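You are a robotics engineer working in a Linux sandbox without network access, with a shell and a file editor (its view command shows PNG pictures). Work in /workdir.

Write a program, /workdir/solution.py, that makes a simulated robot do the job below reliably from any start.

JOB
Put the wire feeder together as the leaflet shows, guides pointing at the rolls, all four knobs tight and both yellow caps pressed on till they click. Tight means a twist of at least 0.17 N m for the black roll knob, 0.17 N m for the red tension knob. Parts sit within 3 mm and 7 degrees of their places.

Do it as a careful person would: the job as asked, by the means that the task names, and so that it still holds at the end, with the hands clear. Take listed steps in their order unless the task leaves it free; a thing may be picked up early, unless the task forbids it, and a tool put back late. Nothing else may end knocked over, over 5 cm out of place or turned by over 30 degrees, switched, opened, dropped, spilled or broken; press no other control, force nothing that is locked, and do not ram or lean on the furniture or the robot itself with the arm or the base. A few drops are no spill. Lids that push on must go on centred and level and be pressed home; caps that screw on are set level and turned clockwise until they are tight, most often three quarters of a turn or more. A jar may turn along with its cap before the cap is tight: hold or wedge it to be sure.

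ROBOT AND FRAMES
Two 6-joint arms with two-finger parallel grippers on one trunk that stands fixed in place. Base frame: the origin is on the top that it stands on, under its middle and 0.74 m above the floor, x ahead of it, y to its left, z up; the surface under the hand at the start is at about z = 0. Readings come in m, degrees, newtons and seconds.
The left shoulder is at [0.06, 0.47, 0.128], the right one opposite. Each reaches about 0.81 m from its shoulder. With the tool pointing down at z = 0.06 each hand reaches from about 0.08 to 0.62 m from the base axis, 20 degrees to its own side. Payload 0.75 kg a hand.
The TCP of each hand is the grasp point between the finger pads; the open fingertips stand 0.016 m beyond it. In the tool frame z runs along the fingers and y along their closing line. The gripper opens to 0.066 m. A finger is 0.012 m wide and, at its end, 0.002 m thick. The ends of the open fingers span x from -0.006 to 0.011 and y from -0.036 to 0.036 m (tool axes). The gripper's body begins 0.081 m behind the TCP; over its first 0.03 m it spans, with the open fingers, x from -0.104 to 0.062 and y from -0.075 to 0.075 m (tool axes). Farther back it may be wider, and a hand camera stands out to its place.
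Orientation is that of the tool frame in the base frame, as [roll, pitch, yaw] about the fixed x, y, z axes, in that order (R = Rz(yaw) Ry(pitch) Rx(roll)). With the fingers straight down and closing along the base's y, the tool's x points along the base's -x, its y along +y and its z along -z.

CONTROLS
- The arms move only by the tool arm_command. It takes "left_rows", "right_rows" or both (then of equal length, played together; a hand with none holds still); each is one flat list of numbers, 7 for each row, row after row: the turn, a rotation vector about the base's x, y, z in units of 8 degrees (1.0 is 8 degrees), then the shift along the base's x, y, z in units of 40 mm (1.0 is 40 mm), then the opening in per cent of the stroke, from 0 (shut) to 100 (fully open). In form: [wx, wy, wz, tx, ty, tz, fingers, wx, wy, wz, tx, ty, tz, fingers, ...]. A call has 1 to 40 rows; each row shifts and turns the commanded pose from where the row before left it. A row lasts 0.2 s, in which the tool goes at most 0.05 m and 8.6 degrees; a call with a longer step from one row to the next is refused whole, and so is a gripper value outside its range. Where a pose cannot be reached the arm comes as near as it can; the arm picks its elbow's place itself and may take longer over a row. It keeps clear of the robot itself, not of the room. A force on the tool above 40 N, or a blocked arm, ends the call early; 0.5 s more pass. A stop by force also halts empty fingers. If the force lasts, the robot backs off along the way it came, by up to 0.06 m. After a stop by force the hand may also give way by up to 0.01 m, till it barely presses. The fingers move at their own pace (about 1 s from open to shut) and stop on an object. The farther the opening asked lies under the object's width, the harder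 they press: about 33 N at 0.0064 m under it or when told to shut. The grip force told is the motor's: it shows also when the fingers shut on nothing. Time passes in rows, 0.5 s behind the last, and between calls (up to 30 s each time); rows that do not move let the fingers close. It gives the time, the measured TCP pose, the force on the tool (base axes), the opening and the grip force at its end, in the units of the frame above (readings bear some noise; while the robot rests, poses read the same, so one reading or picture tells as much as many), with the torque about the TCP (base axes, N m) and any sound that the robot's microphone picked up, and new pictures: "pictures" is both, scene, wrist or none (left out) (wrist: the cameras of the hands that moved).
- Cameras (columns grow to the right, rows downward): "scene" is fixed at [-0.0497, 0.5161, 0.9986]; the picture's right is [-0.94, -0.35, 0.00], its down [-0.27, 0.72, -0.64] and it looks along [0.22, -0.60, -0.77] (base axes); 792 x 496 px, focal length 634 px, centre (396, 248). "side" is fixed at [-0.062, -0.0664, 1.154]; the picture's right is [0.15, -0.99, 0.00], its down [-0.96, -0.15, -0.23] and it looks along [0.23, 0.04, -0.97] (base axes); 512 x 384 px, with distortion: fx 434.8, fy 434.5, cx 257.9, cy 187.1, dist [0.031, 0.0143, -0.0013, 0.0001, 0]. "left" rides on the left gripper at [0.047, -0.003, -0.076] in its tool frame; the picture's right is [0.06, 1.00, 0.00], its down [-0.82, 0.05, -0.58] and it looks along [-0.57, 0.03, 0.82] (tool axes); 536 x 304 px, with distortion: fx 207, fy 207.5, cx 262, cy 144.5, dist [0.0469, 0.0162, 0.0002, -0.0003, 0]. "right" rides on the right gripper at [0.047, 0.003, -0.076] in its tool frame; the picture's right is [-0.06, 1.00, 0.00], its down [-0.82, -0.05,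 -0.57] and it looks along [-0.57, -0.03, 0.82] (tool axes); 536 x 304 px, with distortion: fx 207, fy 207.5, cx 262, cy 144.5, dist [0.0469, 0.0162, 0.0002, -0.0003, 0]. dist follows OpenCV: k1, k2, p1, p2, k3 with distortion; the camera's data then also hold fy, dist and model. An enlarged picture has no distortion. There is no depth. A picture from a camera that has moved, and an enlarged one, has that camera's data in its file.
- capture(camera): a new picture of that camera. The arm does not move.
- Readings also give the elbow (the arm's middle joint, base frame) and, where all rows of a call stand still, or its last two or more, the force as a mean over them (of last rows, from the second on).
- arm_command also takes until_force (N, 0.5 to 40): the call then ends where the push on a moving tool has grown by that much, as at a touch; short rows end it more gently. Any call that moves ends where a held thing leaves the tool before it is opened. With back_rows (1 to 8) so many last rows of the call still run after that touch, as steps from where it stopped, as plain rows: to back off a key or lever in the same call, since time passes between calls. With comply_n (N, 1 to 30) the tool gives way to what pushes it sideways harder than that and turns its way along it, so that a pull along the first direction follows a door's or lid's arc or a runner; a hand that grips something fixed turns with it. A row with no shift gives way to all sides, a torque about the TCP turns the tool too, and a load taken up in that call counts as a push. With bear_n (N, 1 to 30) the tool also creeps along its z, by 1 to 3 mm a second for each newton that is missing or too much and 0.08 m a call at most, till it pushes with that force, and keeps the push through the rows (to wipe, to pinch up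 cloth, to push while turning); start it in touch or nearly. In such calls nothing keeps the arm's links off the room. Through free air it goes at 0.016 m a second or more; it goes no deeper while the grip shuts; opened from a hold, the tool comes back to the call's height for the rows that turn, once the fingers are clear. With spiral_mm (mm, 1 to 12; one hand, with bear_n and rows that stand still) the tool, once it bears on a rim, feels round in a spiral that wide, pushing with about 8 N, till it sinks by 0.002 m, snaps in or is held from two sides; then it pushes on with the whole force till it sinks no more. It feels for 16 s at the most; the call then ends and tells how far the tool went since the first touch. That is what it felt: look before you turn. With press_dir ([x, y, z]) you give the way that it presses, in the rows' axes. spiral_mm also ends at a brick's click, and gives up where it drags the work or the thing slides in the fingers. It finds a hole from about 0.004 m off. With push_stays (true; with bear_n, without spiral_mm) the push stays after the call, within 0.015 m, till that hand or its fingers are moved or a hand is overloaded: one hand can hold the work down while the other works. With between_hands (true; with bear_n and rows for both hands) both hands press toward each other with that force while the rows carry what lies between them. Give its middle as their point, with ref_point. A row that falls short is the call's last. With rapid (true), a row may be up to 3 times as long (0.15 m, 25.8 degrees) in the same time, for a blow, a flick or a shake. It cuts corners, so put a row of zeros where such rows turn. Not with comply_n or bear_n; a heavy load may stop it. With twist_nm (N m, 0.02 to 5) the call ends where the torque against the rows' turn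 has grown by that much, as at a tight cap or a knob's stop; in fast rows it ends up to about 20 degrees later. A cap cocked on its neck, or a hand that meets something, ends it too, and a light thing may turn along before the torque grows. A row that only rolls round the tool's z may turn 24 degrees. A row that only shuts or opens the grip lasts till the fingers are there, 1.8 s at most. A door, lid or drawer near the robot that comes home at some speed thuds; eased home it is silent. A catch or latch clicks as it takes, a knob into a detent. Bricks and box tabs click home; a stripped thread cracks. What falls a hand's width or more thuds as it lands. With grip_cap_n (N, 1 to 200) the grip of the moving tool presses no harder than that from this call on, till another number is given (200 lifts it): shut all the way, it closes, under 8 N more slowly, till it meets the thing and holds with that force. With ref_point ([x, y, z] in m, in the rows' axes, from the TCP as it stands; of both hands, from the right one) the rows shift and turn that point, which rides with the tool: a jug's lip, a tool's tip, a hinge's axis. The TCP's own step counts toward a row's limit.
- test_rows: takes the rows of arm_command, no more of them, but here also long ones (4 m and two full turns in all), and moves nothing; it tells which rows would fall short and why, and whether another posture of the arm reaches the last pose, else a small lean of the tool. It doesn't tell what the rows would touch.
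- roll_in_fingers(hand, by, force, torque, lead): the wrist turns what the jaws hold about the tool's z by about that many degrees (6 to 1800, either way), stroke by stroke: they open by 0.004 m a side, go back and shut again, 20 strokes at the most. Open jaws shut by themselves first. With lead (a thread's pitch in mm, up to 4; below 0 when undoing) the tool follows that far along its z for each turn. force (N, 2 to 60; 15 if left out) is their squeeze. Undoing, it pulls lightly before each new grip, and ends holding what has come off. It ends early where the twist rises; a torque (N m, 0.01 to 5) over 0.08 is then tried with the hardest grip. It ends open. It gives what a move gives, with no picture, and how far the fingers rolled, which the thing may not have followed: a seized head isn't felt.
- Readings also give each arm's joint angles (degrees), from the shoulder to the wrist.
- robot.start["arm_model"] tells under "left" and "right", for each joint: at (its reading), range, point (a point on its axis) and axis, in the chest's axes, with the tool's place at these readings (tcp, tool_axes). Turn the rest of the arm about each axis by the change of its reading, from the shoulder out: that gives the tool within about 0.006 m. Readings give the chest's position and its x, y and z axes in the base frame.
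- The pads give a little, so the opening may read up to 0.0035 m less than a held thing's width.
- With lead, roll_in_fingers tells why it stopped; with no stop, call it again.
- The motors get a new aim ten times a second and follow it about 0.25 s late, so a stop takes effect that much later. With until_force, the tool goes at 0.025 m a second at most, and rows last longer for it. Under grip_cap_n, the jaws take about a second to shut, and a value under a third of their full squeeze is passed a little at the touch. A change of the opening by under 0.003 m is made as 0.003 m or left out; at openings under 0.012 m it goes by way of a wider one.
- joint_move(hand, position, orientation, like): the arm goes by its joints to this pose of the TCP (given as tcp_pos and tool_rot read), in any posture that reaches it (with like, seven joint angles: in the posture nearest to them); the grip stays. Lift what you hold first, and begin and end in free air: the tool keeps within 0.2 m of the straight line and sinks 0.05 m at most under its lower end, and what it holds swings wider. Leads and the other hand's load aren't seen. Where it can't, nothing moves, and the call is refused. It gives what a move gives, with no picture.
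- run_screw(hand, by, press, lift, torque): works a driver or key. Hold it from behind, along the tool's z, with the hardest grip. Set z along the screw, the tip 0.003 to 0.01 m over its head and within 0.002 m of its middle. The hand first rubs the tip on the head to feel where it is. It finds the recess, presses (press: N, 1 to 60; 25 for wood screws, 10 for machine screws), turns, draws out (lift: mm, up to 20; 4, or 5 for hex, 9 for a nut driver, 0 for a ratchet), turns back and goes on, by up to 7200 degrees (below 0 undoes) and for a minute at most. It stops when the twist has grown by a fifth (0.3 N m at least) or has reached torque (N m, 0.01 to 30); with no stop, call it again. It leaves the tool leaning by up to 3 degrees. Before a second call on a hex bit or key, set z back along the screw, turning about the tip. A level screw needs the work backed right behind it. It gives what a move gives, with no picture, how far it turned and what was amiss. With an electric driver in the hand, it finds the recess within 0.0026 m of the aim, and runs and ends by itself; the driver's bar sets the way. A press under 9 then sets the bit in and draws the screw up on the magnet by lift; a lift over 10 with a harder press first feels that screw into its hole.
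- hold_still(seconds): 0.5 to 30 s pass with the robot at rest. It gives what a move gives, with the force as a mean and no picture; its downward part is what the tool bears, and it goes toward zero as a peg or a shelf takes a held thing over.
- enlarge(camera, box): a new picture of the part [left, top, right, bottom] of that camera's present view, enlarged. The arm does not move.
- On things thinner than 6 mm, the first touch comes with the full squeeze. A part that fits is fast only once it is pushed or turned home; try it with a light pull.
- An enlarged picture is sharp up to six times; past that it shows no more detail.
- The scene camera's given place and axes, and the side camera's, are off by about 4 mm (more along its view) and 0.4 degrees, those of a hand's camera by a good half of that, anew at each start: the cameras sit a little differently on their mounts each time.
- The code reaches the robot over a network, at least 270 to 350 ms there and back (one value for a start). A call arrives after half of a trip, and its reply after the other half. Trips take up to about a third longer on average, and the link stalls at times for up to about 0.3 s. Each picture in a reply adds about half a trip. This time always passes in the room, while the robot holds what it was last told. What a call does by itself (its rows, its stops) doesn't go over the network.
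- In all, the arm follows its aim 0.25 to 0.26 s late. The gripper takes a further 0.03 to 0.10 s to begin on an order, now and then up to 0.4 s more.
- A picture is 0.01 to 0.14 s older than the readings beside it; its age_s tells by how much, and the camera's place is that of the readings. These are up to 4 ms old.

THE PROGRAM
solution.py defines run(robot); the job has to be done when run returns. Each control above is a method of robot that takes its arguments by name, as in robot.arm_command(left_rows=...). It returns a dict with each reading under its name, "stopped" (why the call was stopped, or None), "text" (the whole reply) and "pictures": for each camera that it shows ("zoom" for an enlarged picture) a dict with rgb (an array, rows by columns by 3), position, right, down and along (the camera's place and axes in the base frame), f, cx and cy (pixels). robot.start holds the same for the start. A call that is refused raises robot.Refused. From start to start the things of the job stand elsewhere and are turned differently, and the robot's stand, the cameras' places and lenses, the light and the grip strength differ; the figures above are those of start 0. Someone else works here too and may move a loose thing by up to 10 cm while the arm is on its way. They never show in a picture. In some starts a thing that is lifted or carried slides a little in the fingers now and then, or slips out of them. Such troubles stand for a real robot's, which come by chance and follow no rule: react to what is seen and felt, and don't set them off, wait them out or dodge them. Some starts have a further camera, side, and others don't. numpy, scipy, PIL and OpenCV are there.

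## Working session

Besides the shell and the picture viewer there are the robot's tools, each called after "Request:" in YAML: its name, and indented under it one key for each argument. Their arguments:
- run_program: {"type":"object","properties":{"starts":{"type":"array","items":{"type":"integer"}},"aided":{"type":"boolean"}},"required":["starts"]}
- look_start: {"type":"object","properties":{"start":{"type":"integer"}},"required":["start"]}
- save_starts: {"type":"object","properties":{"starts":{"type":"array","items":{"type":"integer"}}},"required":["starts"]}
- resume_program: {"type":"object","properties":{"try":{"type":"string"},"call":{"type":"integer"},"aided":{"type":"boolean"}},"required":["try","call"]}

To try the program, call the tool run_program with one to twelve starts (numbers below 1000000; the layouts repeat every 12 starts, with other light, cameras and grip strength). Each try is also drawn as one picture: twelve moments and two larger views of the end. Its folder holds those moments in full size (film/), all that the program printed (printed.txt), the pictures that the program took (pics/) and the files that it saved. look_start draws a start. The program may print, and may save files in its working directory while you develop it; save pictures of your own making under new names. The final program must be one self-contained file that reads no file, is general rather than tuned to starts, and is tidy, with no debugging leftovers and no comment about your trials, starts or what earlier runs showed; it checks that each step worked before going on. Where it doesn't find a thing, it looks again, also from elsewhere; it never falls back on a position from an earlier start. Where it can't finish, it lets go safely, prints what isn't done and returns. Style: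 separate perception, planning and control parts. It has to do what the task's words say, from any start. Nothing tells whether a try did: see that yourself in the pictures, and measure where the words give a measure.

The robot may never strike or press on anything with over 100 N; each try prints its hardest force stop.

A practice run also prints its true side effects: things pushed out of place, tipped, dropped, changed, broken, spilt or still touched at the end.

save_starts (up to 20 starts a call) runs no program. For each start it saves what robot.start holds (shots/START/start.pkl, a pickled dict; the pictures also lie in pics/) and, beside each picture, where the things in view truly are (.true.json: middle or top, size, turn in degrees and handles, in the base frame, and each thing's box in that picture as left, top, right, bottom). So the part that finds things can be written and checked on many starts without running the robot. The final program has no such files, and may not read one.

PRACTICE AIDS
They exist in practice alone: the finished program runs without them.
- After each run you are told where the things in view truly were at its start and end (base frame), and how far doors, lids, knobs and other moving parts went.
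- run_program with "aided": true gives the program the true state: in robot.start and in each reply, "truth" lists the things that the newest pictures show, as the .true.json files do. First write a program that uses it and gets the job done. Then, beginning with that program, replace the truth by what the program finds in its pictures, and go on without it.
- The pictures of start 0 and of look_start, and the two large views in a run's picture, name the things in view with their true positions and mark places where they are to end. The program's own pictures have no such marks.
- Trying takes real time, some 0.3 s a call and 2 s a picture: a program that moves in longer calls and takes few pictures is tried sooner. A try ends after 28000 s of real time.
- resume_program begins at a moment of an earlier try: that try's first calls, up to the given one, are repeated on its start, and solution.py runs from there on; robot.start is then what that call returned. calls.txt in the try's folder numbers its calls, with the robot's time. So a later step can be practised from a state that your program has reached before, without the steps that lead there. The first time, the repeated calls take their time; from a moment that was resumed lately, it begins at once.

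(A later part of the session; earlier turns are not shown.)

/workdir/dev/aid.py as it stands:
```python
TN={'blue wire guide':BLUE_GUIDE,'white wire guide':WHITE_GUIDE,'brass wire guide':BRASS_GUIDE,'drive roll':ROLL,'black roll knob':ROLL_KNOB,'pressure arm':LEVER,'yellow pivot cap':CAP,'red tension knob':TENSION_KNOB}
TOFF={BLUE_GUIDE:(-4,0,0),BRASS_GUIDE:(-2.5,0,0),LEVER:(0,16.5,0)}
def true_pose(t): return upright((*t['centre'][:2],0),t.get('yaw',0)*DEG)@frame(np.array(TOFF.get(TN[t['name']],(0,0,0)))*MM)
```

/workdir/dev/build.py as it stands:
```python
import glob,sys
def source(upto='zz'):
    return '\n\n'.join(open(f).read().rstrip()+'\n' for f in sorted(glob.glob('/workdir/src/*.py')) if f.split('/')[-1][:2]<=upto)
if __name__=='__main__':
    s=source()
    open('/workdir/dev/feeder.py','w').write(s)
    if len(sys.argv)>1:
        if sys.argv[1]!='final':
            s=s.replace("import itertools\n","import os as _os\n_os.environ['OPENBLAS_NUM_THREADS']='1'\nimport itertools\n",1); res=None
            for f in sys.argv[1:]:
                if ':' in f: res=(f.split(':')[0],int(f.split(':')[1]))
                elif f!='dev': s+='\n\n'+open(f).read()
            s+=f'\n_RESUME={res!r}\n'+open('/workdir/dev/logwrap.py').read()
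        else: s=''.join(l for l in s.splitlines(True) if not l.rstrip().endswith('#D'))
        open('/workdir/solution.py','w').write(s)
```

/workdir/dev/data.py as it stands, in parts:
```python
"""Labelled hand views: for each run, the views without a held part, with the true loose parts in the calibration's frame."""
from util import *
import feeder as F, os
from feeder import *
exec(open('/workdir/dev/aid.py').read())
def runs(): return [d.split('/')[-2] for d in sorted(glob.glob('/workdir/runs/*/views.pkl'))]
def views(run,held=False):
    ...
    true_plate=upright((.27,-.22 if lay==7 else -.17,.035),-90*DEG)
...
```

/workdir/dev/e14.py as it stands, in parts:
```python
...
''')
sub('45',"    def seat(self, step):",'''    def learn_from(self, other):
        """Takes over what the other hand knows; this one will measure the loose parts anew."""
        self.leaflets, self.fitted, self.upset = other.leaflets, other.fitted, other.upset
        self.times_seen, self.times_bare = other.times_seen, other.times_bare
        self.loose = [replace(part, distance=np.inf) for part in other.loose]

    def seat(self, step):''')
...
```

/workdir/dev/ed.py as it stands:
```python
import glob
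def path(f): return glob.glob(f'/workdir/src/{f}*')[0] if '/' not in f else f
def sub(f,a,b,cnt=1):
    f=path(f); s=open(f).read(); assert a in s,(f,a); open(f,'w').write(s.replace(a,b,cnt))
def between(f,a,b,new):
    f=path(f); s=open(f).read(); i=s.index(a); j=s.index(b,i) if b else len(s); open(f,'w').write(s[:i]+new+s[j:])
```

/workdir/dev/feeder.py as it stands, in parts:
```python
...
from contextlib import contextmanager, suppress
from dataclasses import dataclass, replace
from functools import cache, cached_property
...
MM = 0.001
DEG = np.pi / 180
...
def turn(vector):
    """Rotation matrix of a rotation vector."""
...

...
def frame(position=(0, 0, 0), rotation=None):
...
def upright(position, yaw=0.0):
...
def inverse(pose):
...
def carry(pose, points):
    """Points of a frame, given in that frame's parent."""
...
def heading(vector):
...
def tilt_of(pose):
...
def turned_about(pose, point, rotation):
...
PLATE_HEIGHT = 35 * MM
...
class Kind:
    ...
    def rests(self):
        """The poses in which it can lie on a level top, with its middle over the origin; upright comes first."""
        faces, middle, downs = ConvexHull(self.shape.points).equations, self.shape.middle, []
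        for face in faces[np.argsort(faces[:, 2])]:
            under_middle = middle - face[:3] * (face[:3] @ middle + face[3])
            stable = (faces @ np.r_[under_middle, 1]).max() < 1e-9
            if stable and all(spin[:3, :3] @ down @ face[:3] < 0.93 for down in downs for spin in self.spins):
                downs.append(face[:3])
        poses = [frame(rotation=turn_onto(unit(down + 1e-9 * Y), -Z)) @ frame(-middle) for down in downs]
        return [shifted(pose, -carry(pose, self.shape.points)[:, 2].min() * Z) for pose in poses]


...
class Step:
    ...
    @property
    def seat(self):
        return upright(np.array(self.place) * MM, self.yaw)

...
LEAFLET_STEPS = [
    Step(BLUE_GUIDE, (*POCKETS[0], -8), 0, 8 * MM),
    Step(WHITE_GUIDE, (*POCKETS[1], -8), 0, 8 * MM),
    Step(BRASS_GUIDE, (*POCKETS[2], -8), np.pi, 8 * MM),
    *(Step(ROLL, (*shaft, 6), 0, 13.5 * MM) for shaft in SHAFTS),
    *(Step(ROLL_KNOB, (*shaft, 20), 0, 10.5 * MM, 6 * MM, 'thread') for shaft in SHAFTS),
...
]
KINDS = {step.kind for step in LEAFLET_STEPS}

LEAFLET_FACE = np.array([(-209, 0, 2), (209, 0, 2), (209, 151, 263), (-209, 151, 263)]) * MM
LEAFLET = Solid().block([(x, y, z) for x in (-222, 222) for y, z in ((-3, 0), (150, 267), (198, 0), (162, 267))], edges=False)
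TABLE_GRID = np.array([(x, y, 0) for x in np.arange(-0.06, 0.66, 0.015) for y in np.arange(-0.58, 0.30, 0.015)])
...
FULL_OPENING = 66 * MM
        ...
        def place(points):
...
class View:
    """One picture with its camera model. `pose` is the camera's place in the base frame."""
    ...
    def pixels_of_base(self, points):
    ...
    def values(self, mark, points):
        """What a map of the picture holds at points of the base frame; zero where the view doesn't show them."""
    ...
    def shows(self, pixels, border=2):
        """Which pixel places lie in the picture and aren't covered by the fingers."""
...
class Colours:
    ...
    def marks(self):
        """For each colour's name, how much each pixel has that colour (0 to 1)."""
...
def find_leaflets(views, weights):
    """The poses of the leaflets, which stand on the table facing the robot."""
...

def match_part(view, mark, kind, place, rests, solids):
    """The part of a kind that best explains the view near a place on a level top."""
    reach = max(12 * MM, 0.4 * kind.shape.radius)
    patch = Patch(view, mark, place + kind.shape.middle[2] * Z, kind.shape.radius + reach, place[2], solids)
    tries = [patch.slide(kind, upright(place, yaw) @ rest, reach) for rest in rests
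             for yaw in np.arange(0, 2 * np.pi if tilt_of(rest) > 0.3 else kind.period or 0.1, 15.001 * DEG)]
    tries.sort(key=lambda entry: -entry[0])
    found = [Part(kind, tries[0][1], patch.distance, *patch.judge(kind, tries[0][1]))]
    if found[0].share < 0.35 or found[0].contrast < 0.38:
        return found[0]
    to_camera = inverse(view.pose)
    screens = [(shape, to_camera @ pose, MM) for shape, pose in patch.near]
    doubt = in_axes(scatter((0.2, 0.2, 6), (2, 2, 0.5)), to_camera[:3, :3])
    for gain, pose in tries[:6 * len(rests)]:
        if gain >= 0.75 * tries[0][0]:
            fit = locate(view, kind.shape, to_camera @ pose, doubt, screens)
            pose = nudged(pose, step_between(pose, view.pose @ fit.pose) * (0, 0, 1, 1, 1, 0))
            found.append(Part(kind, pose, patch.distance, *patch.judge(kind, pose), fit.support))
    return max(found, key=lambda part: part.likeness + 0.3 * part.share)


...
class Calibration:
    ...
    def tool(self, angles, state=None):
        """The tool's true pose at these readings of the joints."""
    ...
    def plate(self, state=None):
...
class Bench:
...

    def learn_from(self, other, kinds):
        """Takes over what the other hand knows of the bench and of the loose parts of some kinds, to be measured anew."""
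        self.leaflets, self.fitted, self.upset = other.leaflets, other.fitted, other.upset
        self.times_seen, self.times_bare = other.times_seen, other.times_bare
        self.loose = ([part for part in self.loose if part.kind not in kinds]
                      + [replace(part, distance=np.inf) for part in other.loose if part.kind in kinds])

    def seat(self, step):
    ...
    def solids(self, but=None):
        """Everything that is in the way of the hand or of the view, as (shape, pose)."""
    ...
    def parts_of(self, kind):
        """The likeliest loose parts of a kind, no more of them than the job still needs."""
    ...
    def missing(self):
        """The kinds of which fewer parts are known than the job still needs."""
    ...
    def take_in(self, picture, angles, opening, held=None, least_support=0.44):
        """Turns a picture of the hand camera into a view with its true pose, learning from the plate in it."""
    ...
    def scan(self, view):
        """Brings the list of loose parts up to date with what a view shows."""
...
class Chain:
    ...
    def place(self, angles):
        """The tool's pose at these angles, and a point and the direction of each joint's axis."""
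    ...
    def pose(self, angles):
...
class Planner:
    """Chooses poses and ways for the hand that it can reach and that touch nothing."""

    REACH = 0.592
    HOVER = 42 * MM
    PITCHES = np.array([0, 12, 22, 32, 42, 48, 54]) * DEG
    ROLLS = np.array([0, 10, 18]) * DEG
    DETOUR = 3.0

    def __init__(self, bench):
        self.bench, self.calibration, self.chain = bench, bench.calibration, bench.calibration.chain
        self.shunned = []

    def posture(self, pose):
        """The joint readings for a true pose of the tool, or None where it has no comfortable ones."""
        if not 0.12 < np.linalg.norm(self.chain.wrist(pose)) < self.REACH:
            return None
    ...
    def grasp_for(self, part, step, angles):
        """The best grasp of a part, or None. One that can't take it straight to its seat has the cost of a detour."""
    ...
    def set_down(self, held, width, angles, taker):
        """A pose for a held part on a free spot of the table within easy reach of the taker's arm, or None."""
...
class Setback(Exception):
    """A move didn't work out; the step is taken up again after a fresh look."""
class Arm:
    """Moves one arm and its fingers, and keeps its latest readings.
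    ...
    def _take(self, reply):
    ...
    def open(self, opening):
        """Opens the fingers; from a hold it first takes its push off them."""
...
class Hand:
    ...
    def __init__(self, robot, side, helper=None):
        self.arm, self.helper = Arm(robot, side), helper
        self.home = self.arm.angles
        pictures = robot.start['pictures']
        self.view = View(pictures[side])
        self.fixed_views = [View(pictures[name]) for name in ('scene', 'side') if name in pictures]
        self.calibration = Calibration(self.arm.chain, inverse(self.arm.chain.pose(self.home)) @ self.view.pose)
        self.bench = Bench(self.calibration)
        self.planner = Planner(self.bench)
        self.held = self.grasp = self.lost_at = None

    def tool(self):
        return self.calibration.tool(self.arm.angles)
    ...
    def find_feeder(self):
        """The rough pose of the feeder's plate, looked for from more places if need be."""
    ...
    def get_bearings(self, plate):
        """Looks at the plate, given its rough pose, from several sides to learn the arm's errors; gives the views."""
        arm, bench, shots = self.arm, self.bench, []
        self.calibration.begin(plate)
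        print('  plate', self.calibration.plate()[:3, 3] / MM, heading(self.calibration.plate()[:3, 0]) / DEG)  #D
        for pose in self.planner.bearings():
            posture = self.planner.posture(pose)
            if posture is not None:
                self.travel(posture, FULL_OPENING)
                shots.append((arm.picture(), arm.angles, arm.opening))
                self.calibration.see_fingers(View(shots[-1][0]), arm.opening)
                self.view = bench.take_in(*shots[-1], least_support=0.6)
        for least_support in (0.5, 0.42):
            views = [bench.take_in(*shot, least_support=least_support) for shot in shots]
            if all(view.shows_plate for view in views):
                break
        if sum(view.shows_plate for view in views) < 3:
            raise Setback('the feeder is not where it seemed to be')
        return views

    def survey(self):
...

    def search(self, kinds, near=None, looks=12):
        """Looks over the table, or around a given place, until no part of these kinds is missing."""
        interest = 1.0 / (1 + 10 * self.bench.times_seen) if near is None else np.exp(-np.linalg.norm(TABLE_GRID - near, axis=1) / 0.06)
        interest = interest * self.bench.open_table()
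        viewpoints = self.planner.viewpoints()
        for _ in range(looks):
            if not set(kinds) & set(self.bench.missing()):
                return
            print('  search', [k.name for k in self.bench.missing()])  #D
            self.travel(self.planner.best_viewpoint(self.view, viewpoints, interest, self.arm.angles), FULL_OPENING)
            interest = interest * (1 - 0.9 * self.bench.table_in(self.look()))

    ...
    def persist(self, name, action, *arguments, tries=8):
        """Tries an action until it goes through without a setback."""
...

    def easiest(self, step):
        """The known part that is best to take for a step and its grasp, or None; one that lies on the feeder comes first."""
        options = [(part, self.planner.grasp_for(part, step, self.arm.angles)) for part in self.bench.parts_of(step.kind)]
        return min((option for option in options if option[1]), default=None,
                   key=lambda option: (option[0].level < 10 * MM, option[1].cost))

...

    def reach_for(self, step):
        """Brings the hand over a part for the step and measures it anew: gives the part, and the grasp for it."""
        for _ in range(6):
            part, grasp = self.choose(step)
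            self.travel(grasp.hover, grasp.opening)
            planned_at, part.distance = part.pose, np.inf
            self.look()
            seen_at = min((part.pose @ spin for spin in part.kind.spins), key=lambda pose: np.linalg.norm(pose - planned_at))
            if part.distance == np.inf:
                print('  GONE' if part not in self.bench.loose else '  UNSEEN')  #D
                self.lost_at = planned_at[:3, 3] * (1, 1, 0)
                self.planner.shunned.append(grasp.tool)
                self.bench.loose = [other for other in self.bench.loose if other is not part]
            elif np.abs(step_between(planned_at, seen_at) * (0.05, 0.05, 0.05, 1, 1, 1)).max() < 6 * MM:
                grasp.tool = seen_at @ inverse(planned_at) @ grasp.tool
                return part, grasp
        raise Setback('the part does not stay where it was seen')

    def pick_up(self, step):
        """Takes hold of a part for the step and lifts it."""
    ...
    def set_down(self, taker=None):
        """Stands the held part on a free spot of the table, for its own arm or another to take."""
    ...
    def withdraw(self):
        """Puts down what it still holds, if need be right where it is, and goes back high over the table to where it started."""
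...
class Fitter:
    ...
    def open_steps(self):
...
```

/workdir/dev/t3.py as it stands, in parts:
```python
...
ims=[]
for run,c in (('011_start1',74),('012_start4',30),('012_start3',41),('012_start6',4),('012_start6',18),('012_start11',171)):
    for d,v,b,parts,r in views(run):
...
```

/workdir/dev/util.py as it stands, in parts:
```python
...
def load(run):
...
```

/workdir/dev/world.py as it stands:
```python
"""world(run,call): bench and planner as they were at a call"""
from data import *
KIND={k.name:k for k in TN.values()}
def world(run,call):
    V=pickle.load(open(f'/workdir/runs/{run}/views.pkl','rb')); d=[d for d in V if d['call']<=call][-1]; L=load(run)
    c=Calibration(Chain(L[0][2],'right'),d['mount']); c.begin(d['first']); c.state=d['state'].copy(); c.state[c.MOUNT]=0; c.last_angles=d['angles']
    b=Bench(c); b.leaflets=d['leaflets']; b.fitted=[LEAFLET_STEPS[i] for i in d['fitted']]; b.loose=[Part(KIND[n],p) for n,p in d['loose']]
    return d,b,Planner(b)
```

```bash
cd /workdir/dev; grep -E "leaflet|NEW black|again black|plate" ../runs/013_start20/out.txt | head -30; python3 - <<'E'
from world import *
L=load('013_start20')
last=None
for i,(n,kw,r) in enumerate(L[:240]):
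    k=[(t['name'][:5],t['centre']) for t in r.get('truth',[]) if t['name'] in('black roll knob','leaflet') and t['centre'][1]>0]
    if k and n=='capture' and k!=last: print(i,k); last=k
d,b,P=world('013_start20',223); print(b.calibration.plate()[:3,3]/MM,heading(b.calibration.plate()[:3,0])/DEG)
E
grep -h "leaflet" ../runs/013*/out.txt
```

```text
  plate [ 273.  -166.5   35. ] -87.80542345097554
   leaflet [ 559.5 -161.3    0. ] -81.18172911424678 1.0010542659323591
   leaflet [533.9 343.    0. ] -90.32580230066158 0.3214546952557821
   NEW black roll knob 0.38 0.99 0.7 0.79 [366.3 -79.4   9. ] 0
   again black roll knob 0.22 0.89 0.84 0.72 [0.4 0.1 0. ]
   NEW black roll knob 0.41 0.97 0.66 0.76 [460.4 103.2   9. ] 0
   again black roll knob 0.21 1.0 0.84 0.77 [-0.7 -0.1  0. ]
   again black roll knob 0.13 1.0 0.77 0.38 [-0.2 -0.8  0. ]
   NEW black roll knob 0.33 1.0 0.81 0.71 [458.3 101.8   9. ] 0
   NEW black roll knob 0.33 1.0 0.81 0.72 [458.5 101.6   9. ] 0
   NEW black roll knob 0.43 0.87 0.75 0.77 [456.2  97.7  12.3] 90
   NEW black roll knob 0.43 0.87 0.74 0.79 [453.5  98.3  12.3] 90
   NEW black roll knob 0.43 0.88 0.76 0.71 [455.4  98.2  12.3] 90
   NEW black roll knob 0.43 0.89 0.78 0.7 [455.2  97.7  12.3] 90
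   NEW black roll knob 0.43 0.88 0.76 0.73 [455.2  97.8  12.3] 90
   NEW black roll knob 0.43 0.88 0.78 0.71 [455.   98.1  12.3] 90
   NEW black roll knob 0.43 0.87 0.75 0.72 [455.1  98.5  12.3] 90
   NEW black roll knob 0.43 0.88 0.75 0.7 [455.5  97.8  12.3] 90
   NEW black roll knob 0.43 0.88 0.77 0.7 [455.   97.7  12.3] 90
   NEW black roll knob 0.43 0.87 0.79 0.67 [455.   98.3  12.3] 90
   NEW black roll knob 0.43 0.9 0.77 0.7 [455.3  97.1  12.3] 90
   NEW black roll knob 0.43 0.88 0.76 0.7 [455.6  98.4  12.3] 90
   NEW black roll knob 0.43 0.86 0.77 0.68 [454.5  98.2  12.3] 90
2 [('black', [0.475, 0.087, 0.009]), ('leafl', [0.559, 0.34, 0.133])]
60 [('black', [0.475, 0.087, 0.009])]
68 [('black', [0.475, 0.087, 0.009]), ('leafl', [0.559, 0.34, 0.133])]
81 [('black', [0.475, 0.087, 0.009])]
89 [('black', [0.475, 0.087, 0.009]), ('leafl', [0.559, 0.34, 0.133])]
100 [('black', [0.475, 0.087, 0.009])]
107 [('black', [0.475, 0.087, 0.009]), ('leafl', [0.559, 0.34, 0.133])]
118 [('black', [0.475, 0.087, 0.009])]
145 [('black', [0.475, 0.087, 0.009]), ('leafl', [0.559, 0.34, 0.133])]
[ 259.2 -160.1   35. ] -88.57826838864356
   leaflet [ 584.8 -156.1    0. ] -92.87801375834614 1.132292001066519
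   leaflet [552.1 333.    0. ] -91.11907688185119 0.45587086960333045
   leaflet [ 602.8 -192.1    0. ] -89.1675994849575 1.1000431293127344
   leaflet [564.4 340.1   0. ] -90.1357376235214 0.5475512873505071
   leaflet [ 599.3 -178.1    0. ] -85.08352931250846 1.130155683847955
   leaflet [554.7 341.7   0. ] -89.31983408183865 0.5725347241914673
   leaflet [ 623.3 -140.     0. ] -90.54701947773472 1.0321546428336748
   leaflet [551.3 343.2   0. ] -89.0990628666422 0.5046140014117384
   leaflet [ 620.  -203.7    0. ] -86.32061898673425 1.0391917435804836
   leaflet [562.2 341.    0. ] -89.25899395257 0.44885257694726954
   leaflet [ 535.9 -272.5    0. ] -85.39709014713682 0.929196744044804
   leaflet [531.4 330.6   0. ] -87.9249403916674 0.37523162402096216
   leaflet [ 598.9 -179.5    0. ] -83.92291369897788 1.105508560067493
   leaflet [558.6 338.7   0. ] -87.43456011447304 0.5328114230301269
   leaflet [ 555.1 -223.5    0. ] -103.06127537937589 1.1842376052488377
   leaflet [548.  298.7   0. ] -89.03259999644666 0.609423814046414
   leaflet [ 559.5 -161.3    0. ] -81.18172911424678 1.0010542659323591
   leaflet [533.9 343.    0. ] -90.32580230066158 0.3214546952557821
   leaflet [ 596.8 -193.1    0. ] -86.84086323832884 0.9322748759480266
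   leaflet [550.8 338.    0. ] -91.39938730772664 0.4613657603681518
   leaflet [ 613.9 -116.9    0. ] -89.01942700770998 0.9895581361025467
   leaflet [545.2 350.9   0. ] -88.41069000305407 0.5405813599654135
   leaflet [ 617.1 -214.7    0. ] -89.07262933212051 1.1436143978243662
   leaflet [563.7 338.4   0. ] -89.51976961372094 0.6708412445325838
```

```bash
cd /workdir/dev; cat > e17.py <<'E'
from ed import *
between('45',"    def learn_from(","    def seat(",'''    def learn_from(self, other):
        """Takes over what the other hand knows of the bench, but for the loose parts, which each hand has to see itself."""
        self.leaflets, self.fitted, self.upset, self.loose = other.leaflets, other.fitted, other.upset, []
        self.times_seen, self.times_bare = other.times_seen, other.times_bare

''')
sub('00',"dataclass, replace","dataclass")
sub('20',"KINDS = {step.kind for step in LEAFLET_STEPS}\n\nLEAFLET_FACE","\nLEAFLET_FACE")
sub('65',"        self.view = View(pictures[side])\n","        self.first_shot = (pictures[side], self.home, self.arm.opening)\n        self.view = View(pictures[side])\n")
sub('65',"        self.held = self.grasp = self.lost_at = None\n","        self.held = self.grasp = self.lost_at = None\n        self.times_helped = Counter()\n")
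sub('65','''"""Looks at the plate, given its rough pose, from several sides to learn the arm's errors; gives the views."""''',
 '''"""Looks at the plate, whose pose is roughly known, to learn the arm's errors; notes the leaflets and parts in view."""''')
between('65',"        return views\n","    def search",'''        own_views = [*views, bench.take_in(*self.first_shot, least_support=1.0)]
        bench.leaflets = find_leaflets(own_views + self.fixed_views, [1.0] * len(own_views) + [0.3] * len(self.fixed_views))
        for self.view in views:
            bench.scan(self.view)

    def survey(self):
        self.get_bearings(self.find_feeder())
        self.search(self.bench.missing())

''')
between('65',"    def easiest(self","    def reach_for",'''    def can_be_helped(self, part, step):
        """Whether the part lies on the helper's side, and the helper hasn't failed with it time and again."""
        return (self.helper is not None and self.times_helped[step] < 2
                and min((self, self.helper), key=lambda hand: np.linalg.norm(hand.arm.chain.shoulder - part.middle)) is self.helper)

    def get_help(self, part, step):
        """Stands back while the helper moves a part to where this hand can take it."""
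        print('  HELP', part.middle / MM, 'call', len(self.arm.robot.log) - 1)  #D
        helper = self.helper
        self.times_helped[step] += 1
        self.withdraw()
        helper.bench.learn_from(self.bench)
        self.lost_at = helper.lost_at = part.middle * (1, 1, 0)
        try:
            helper.persist('finding the feeder', helper.get_bearings, self.calibration.plate(), tries=2)
            self.lost_at = helper.persist(step, helper.pass_on, step, self.arm.chain, tries=4)
        finally:
            helper.withdraw()

    def pass_on(self, step, taker):
        """Moves a part for the step to where another arm can take it; gives that place."""
        if not self.held:
            self.pick_up(step)
        self.set_down(taker)
        return self.tool()[:3, 3] * (1, 1, 0)

    def choose(self, step):
        """The part that is best to take for a step, and the grasp for it; one that lies on the feeder comes first."""
        for looks in (10, 20):
            near, self.lost_at = self.lost_at, None
            self.search([step.kind], near, looks)
            grasps = {part: self.planner.grasp_for(part, step, self.arm.angles) for part in self.bench.parts_of(step.kind)}
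            costs = {part: grasp.cost - 100 * (part.level > 10 * MM) if grasp else np.inf for part, grasp in grasps.items()}
            for part in sorted(costs, key=costs.get):
                passed = costs[part] > Planner.AWKWARD and self.can_be_helped(part, step)
                if grasps[part] and not passed:
                    return part, grasps[part]
                print('  NO GRASP', part.middle / MM, tilt_of(part.pose) / DEG, costs[part])  #D
                self.bench.loose.remove(part)
                if passed:
                    self.get_help(part, step)
                    return self.choose(step)
        self.bench.upset.add(step.kind)
        raise Setback('no such part was found where the hand can take it')

''')
sub('55',"    DETOUR = 3.0\n","    DETOUR, AWKWARD = 3.0, 10.0\n")
E
python3 e17.py; python3 build.py; cat > t7.py <<'E'
from data import *
ims=[]
for run,name in (('012_start11','black roll knob'),('012_start6','black roll knob'),('013_start12','yellow pivot cap'),('013_start21','yellow pivot cap')):
    n=0
    for d,v,b,parts,r in views(run):
        T=d['plate']@inverse(upright((.27,-.17,.035),-90*DEG))
        for t in r['truth']:
            if t['name']==name and t['tilt']>170:
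                p=carry(T,t['centre']); dist=np.linalg.norm(p-v.pose[:3,3]); px=v.pixels_of_base(p)
                if dist<0.3 and v.shows(px,30)[0] and n<6 and (dist<.17 or n<3):
                    c,w=px[0].astype(int); im=cv2.resize(v.rgb[w-30:w+30,c-30:c+30],(180,180),interpolation=cv2.INTER_CUBIC)
                    im=np.uint8(255*(im/255)**0.6); cv2.putText(im,f"{d['call']} {dist:.2f}",(2,12),0,.45,(0,255,255)); ims.append(im); n+=1
    ims+= [np.zeros((180,180,3),np.uint8)]*(6-n)
cv2.imwrite('/workdir/tmp/flip.png',np.vstack([np.hstack(ims[i:i+6]) for i in range(0,24,6)])[...,::-1])
E
python3 t7.py
```

```text
(no output)
```

View /workdir/tmp/flip.png

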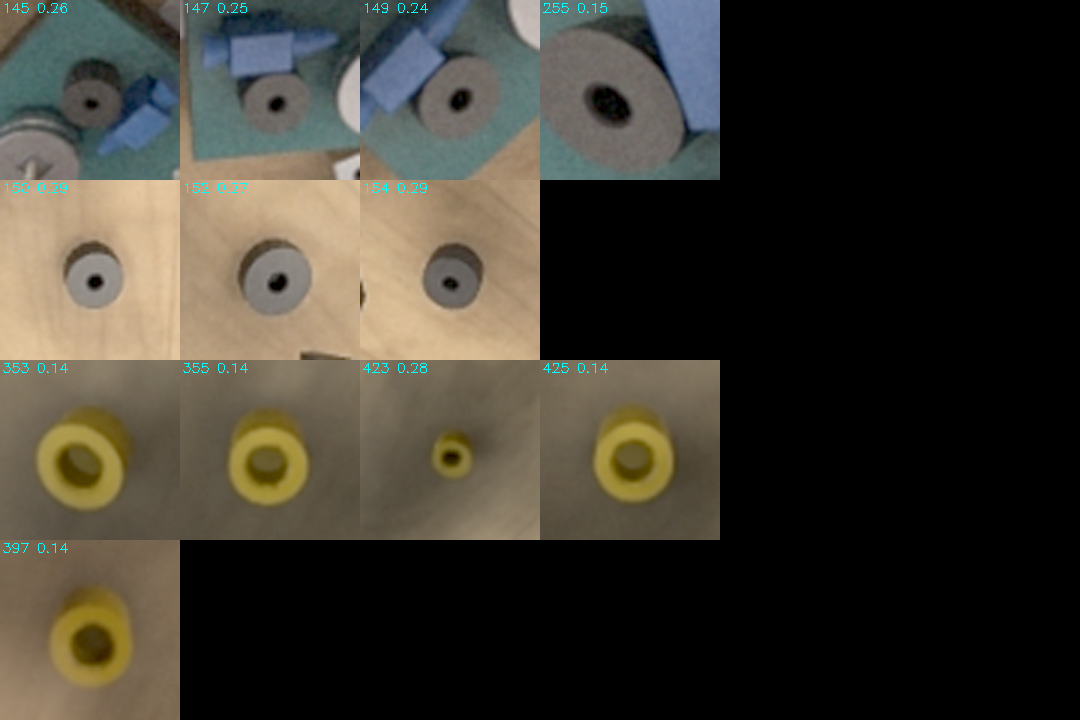

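```bash
cd /workdir/dev; cat > e18.py <<'E'
from ed import *
sub('38','''def match_part(''','''def turned_by_bore(view, part):
    """A knob's or cap's pose, end over end if need be: only the dark bore tells one end from the other."""
    eye, angles = view.pose[:3, 3], np.arange(0, 360, 20)[:, None] * DEG
    poses = (part.pose, part.pose @ turned_about(frame(), part.kind.shape.middle, turn(X * np.pi)))
    bore_shows, bore_hidden = sorted(poses, key=lambda pose: carry(inverse(pose), eye)[2])
    ring = np.cos(angles) * X + np.sin(angles) * Y
    inner, outer = (np.median(view.values(view.image.sum(axis=2), carry(bore_shows, radius * ring))) for radius in (2 * MM, 6 * MM))
    global RATIO; RATIO = inner / (outer + 1e-9)  #D
    return bore_shows if inner < 0.8 * outer else bore_hidden


def match_part(''')
sub('38','''    return max(found, key=lambda part: part.likeness + 0.3 * part.share)
''','''    best = max(found, key=lambda part: part.likeness + 0.3 * part.share)
    if len(rests) > 1 and not kind.period:
        best.pose = turned_by_bore(view, best)
    return best
''')
E
python3 e18.py; python3 build.py; cat > t8.py <<'E'
from data import *
res={}
for run in ['012_start11','012_start6','012_start8','013_start12','013_start21','013_start13','013_start14','013_start15','013_start16']:
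  for d,v,b,parts,r in views(run):
    lay=int(run.split('start')[1])%12
    T=d['plate']@inverse(upright((.27,-.22 if lay==7 else -.17,.035),-90*DEG))
    for t in r['truth']:
        k=TN.get(t['name'])
        if k is None or k.period or (t['centre'][2]>.03 and t['tilt']<60): continue
        p=carry(T,t['centre']); dist=np.linalg.norm(p-v.pose[:3,3])
        if dist>.33 or not v.shows(v.pixels_of_base(p),20)[0]: continue
        if t['tilt']<60 and dist>.17 and np.random.rand()>.15: continue
        lev=PLATE_HEIGHT*(p[2]>.03)
        f=match_part(v,v.marks[k.colour],k,np.r_[p[:2],lev],k.rests,b.solids())
        if f.share<.7: continue
        res.setdefault((k.name,round(t['tilt']/90)*90,dist<.17),[]).append((round(float(F.RATIO),2),round(tilt_of(f.pose)/DEG),round(f.likeness,2)))
for k in sorted(res):
    a=np.array(res[k]); print(k,len(a),'ratio',np.percentile(a[:,0]*100,[0,5,50,95,100]),'tilts',Counter(a[:,1].astype(int).tolist()),'like',np.percentile(a[:,2]*100,[0,10,50]))
for k in TN.values(): print(k.name,[round(tilt_of(p)/DEG) for p in k.rests])
E
time python3 t8.py
```

```text
('black roll knob', 0, np.False_) 13 ratio [ 99.   99.6 101.  103.2 105. ] tilts Counter({0: 13}) like [129.  135.6 146. ]
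('black roll knob', 0, np.True_) 59 ratio [ 89.   93.  100.  107.2 114. ] tilts Counter({0: 59}) like [ 99. 109. 147.]
('black roll knob', 180, np.False_) 22 ratio [ 4.   7.1 17.  47.2 65. ] tilts Counter({180: 22}) like [124.  133.4 148.5]
('black roll knob', 180, np.True_) 1 ratio [2. 2. 2. 2. 2.] tilts Counter({180: 1}) like [134. 134. 134.]
('red tension knob', 0, np.False_) 7 ratio [100.  100.  100.  102.7 103. ] tilts Counter({0: 7}) like [140.  141.8 154. ]
('red tension knob', 0, np.True_) 21 ratio [ 95.  96. 100. 105. 108.] tilts Counter({0: 21}) like [126. 132. 145.]
('red tension knob', 90, np.False_) 13 ratio [ 52.   53.8  82.  106.8 108. ] tilts Counter({90: 10, 0: 3}) like [116. 123. 131.]
('yellow cap', 0, np.False_) 6 ratio [ 83.   85.8  99.5 133.8 144. ] tilts Counter({0: 3, 90: 2, 46: 1}) like [110.  125.5 142. ]
('yellow cap', 0, np.True_) 21 ratio [ 92.  94. 102. 104. 106.] tilts Counter({0: 21}) like [116. 130. 141.]
('yellow cap', 90, np.False_) 1 ratio [105. 105. 105. 105. 105.] tilts Counter({0: 1}) like [151. 151. 151.]
('yellow cap', 90, np.True_) 1 ratio [104. 104. 104. 104. 104.] tilts Counter({90: 1}) like [139. 139. 139.]
('yellow cap', 180, np.False_) 2 ratio [23.  23.5 28.  32.5 33. ] tilts Counter({180: 2}) like [146.  146.6 149. ]
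('yellow cap', 180, np.True_) 4 ratio [26.  26.3 34.5 44.4 45. ] tilts Counter({180: 4}) like [147.  147.3 154.5]
blue guide [0, 48, 57, 90, 90, 90, 180]
white guide [0, 48, 90, 180]
brass guide [0, 48, 52, 90, 90, 180]
drive roll [0, 90, 90, 90, 180]
black roll knob [0, 90, 180]
pressure arm [0, 90, 90, 91, 91, 173]
yellow cap [0, 90, 134, 180]
red tension knob [0, 90, 180]
real	1m53.174s
user	1m52.782s
sys	0m0.338s
```

```bash
cd /workdir/dev; cat > e19.py <<'E'
from ed import *
sub('38',"inner < 0.8 * outer","inner < 0.73 * outer")
sub('20',"""            stable = (faces @ np.r_[under_middle, 1]).max() < 1e-9
""","""            margin = 1.5 * MM * (Z - face[2] * face[:3])
            stable = all((faces @ np.r_[under_middle + side * margin, 1]).max() < 1e-9 for side in (-1, 1))
""")
E
python3 e19.py; cat > drop.py <<'E'
# ---- practice only: lets chosen parts fall, to exercise the recovery
_send=Arm.send; _DROP={}
def _dropping_send(self,steps,**options):
    hand=FITTER.hand
    if not _DROP:
        st=self.robot.start; T=st.get('truth',[])
        special=any((t['name']=='black roll knob' and t['centre'][0]>.46 and t['centre'][1]>.07) or (t['name']=='white wire guide' and abs(t['centre'][0]-.315)<.015 and abs(t['centre'][1]+.04)<.015) for t in T)
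        rng=np.random.default_rng(int(1e4*abs(sum(st['right_tcp_pos']))))
        _DROP.update(rng=rng,steps={} if special else {LEAFLET_STEPS[i]:int(rng.integers(0,3)) for i in rng.choice(13,N_DROPS,replace=False)})
        print('# drops',{str(k):v for k,v in _DROP['steps'].items()})
    step=(FITTER.open_steps() or [None])[0]; steps=np.reshape(steps,(-1,6))
    if self is hand.arm and hand.held and step in _DROP['steps'] and len(steps)>3 and not options:
        _DROP['steps'][step]-=1
        if _DROP['steps'][step]<0:
            del _DROP['steps'][step]
            k=int(_DROP['rng'].integers(2,len(steps)-1)); a=100*(self.opening+8*MM)/FULL_OPENING
            rows=np.c_[steps[:,:3]/self.ROW_TURN,steps[:,3:]/self.ROW_SHIFT,np.zeros(len(steps))][:k+2]; rows[k:,6]=a
            self.robot.arm_command(right_rows=rows.ravel().tolist())
            r=self.robot.arm_command(right_rows=[0.0]*7); r['stopped']='the held thing left the tool (practice)'
            print('  DROPPED at',np.array(r['right_tcp_pos'])/MM,'call',len(self.robot.log)-1); self._take(r); return self.stopped
    return _send(self,steps,**options)
Arm.send=_dropping_send
N_DROPS=2
E
python3 build.py dev drop.py; python3 -c "
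from feeder import *
for s in LEAFLET_STEPS: print(s,[round(tilt_of(p)/DEG) for p in s.kind.rests])"; grep -B6 -A6 "slipped" ../runs/013_start13/out.txt | cut -c1-200; python3 -c "
import json
print([t for t in json.load(open('/workdir/shots/18/pics/000_scene.true.json')) if 'white' in t['name']])"
```

```text
blue guide (inlet side) [0, 48, 57, 90, 90, 180]
white guide (middle) [0, 48, 90, 180]
brass guide (outlet side) [0, 48, 52, 90, 90, 180]
drive roll (inlet side) [0, 90, 90, 90, 180]
drive roll (outlet side) [0, 90, 90, 90, 180]
black roll knob (inlet side) [0, 90, 180]
black roll knob (outlet side) [0, 90, 180]
pressure arm (inlet side) [0, 90, 90, 91, 91, 173]
pressure arm (outlet side) [0, 90, 90, 91, 91, 173]
yellow cap (inlet side) [0, 90, 180]
yellow cap (outlet side) [0, 90, 180]
red tension knob (inlet side) [0, 90, 180]
red tension knob (outlet side) [0, 90, 180]
   again pressure arm 0.14 0.91 0.87 0.47 [ 0.4 -0.4  0. ]
  grasp [ 106.  -288.7   18.5] lean 0 q [ 75.9 -23.  147.    1.   55.3  82.2] open 48.0 cost 0.96
   t=622.0 miss [-0.5  0.   0.3] [-0.6  0.8 -0.9] F [-0.5  0.9  1.9]
   t=624.3 miss [0.1 0.4 0.1] [ 1.4 -0.7 -0. ] F [-0.7  1.4  2.1]
   width 23.8 20.2
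   >> None | stopped in row 5 (right hand): the held thing left the tool; the commanded pose is now the measured one
pressure arm (inlet side): the part has slipped out of the fingers
  SETBACK at call 301
   t=633.1 miss [-0.2  0.1 -0.2] [-0.6  1.1 -0.3] F [ 0.2  0.1 -3.4]
   fit 0.64 230 chi2 1.8 [ 0.  -0.1  0.1] [-0.1  0.3  1.3]
   NEW pressure arm 0.19 1.0 0.94 0.51 [ 132.8 -309.7   11.5] 0
===== pressure arm (inlet side) call 305
   fit 0.69 80 chi2 1.4 [-0.1  0.1 -0.1] [0.7 0.2 0.1]Traceback (most recent call last):
  File "<string>", line 3, in <module>
    print([t for t in json.load(open('/workdir/shots/18/pics/000_scene.true.json')) if 'white' in t['name']])
                                                                                                  ~^^^^^^^^
TypeError: string indices must be integers, not 'str'
```

```bash
cd /workdir/dev; python3 - <<'E'
from util import *
for run in ('013_start18','013_start20'):
    L=load(run); print([(t['name'],t['centre']) for t in L[0][2]['truth'] if 'white' in t['name'] or 'black roll' in t['name']])
L=load('013_start13')
for i in range(297,303): print(i,L[i][0],L[i][2].get('right_tcp_pos'),L[i][2].get('right_grip_width'),L[i][2].get('stopped'))
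E
```

```text
[('white wire guide', [0.302, -0.039, 0.015]), ('black roll knob', [0.326, 0.022, 0.009]), ('black roll knob', [0.394, 0.118, 0.009])]
[('white wire guide', [0.252, -0.014, 0.015]), ('black roll knob', [0.378, -0.093, 0.009]), ('black roll knob', [0.475, 0.087, 0.009])]
297 arm_command [0.1038, -0.286, 0.0393] 0.048 None
298 arm_command [0.1061, -0.2875, 0.0183] 0.048 None
299 arm_command [0.1063, -0.2884, 0.0177] 0.0238 None
300 arm_command [0.1057, -0.2843, 0.0615] 0.0 stopped in row 5 (right hand): the held thing left the tool; the commanded pose is now the measured one
301 arm_command [0.1058, -0.2844, 0.0615] 0.0 None
302 arm_command [0.1059, -0.2844, 0.0614] 0.0101 None
```

```bash
cd /workdir/dev; sed -i 's/-.315)<.015/-.302)<.005/' drop.py; python3 build.py dev drop.py; python3 -m pyflakes ../solution.py 2>/dev/null | head; cp -r ../src ../tmp/src_014
```

```text
(no output)
```

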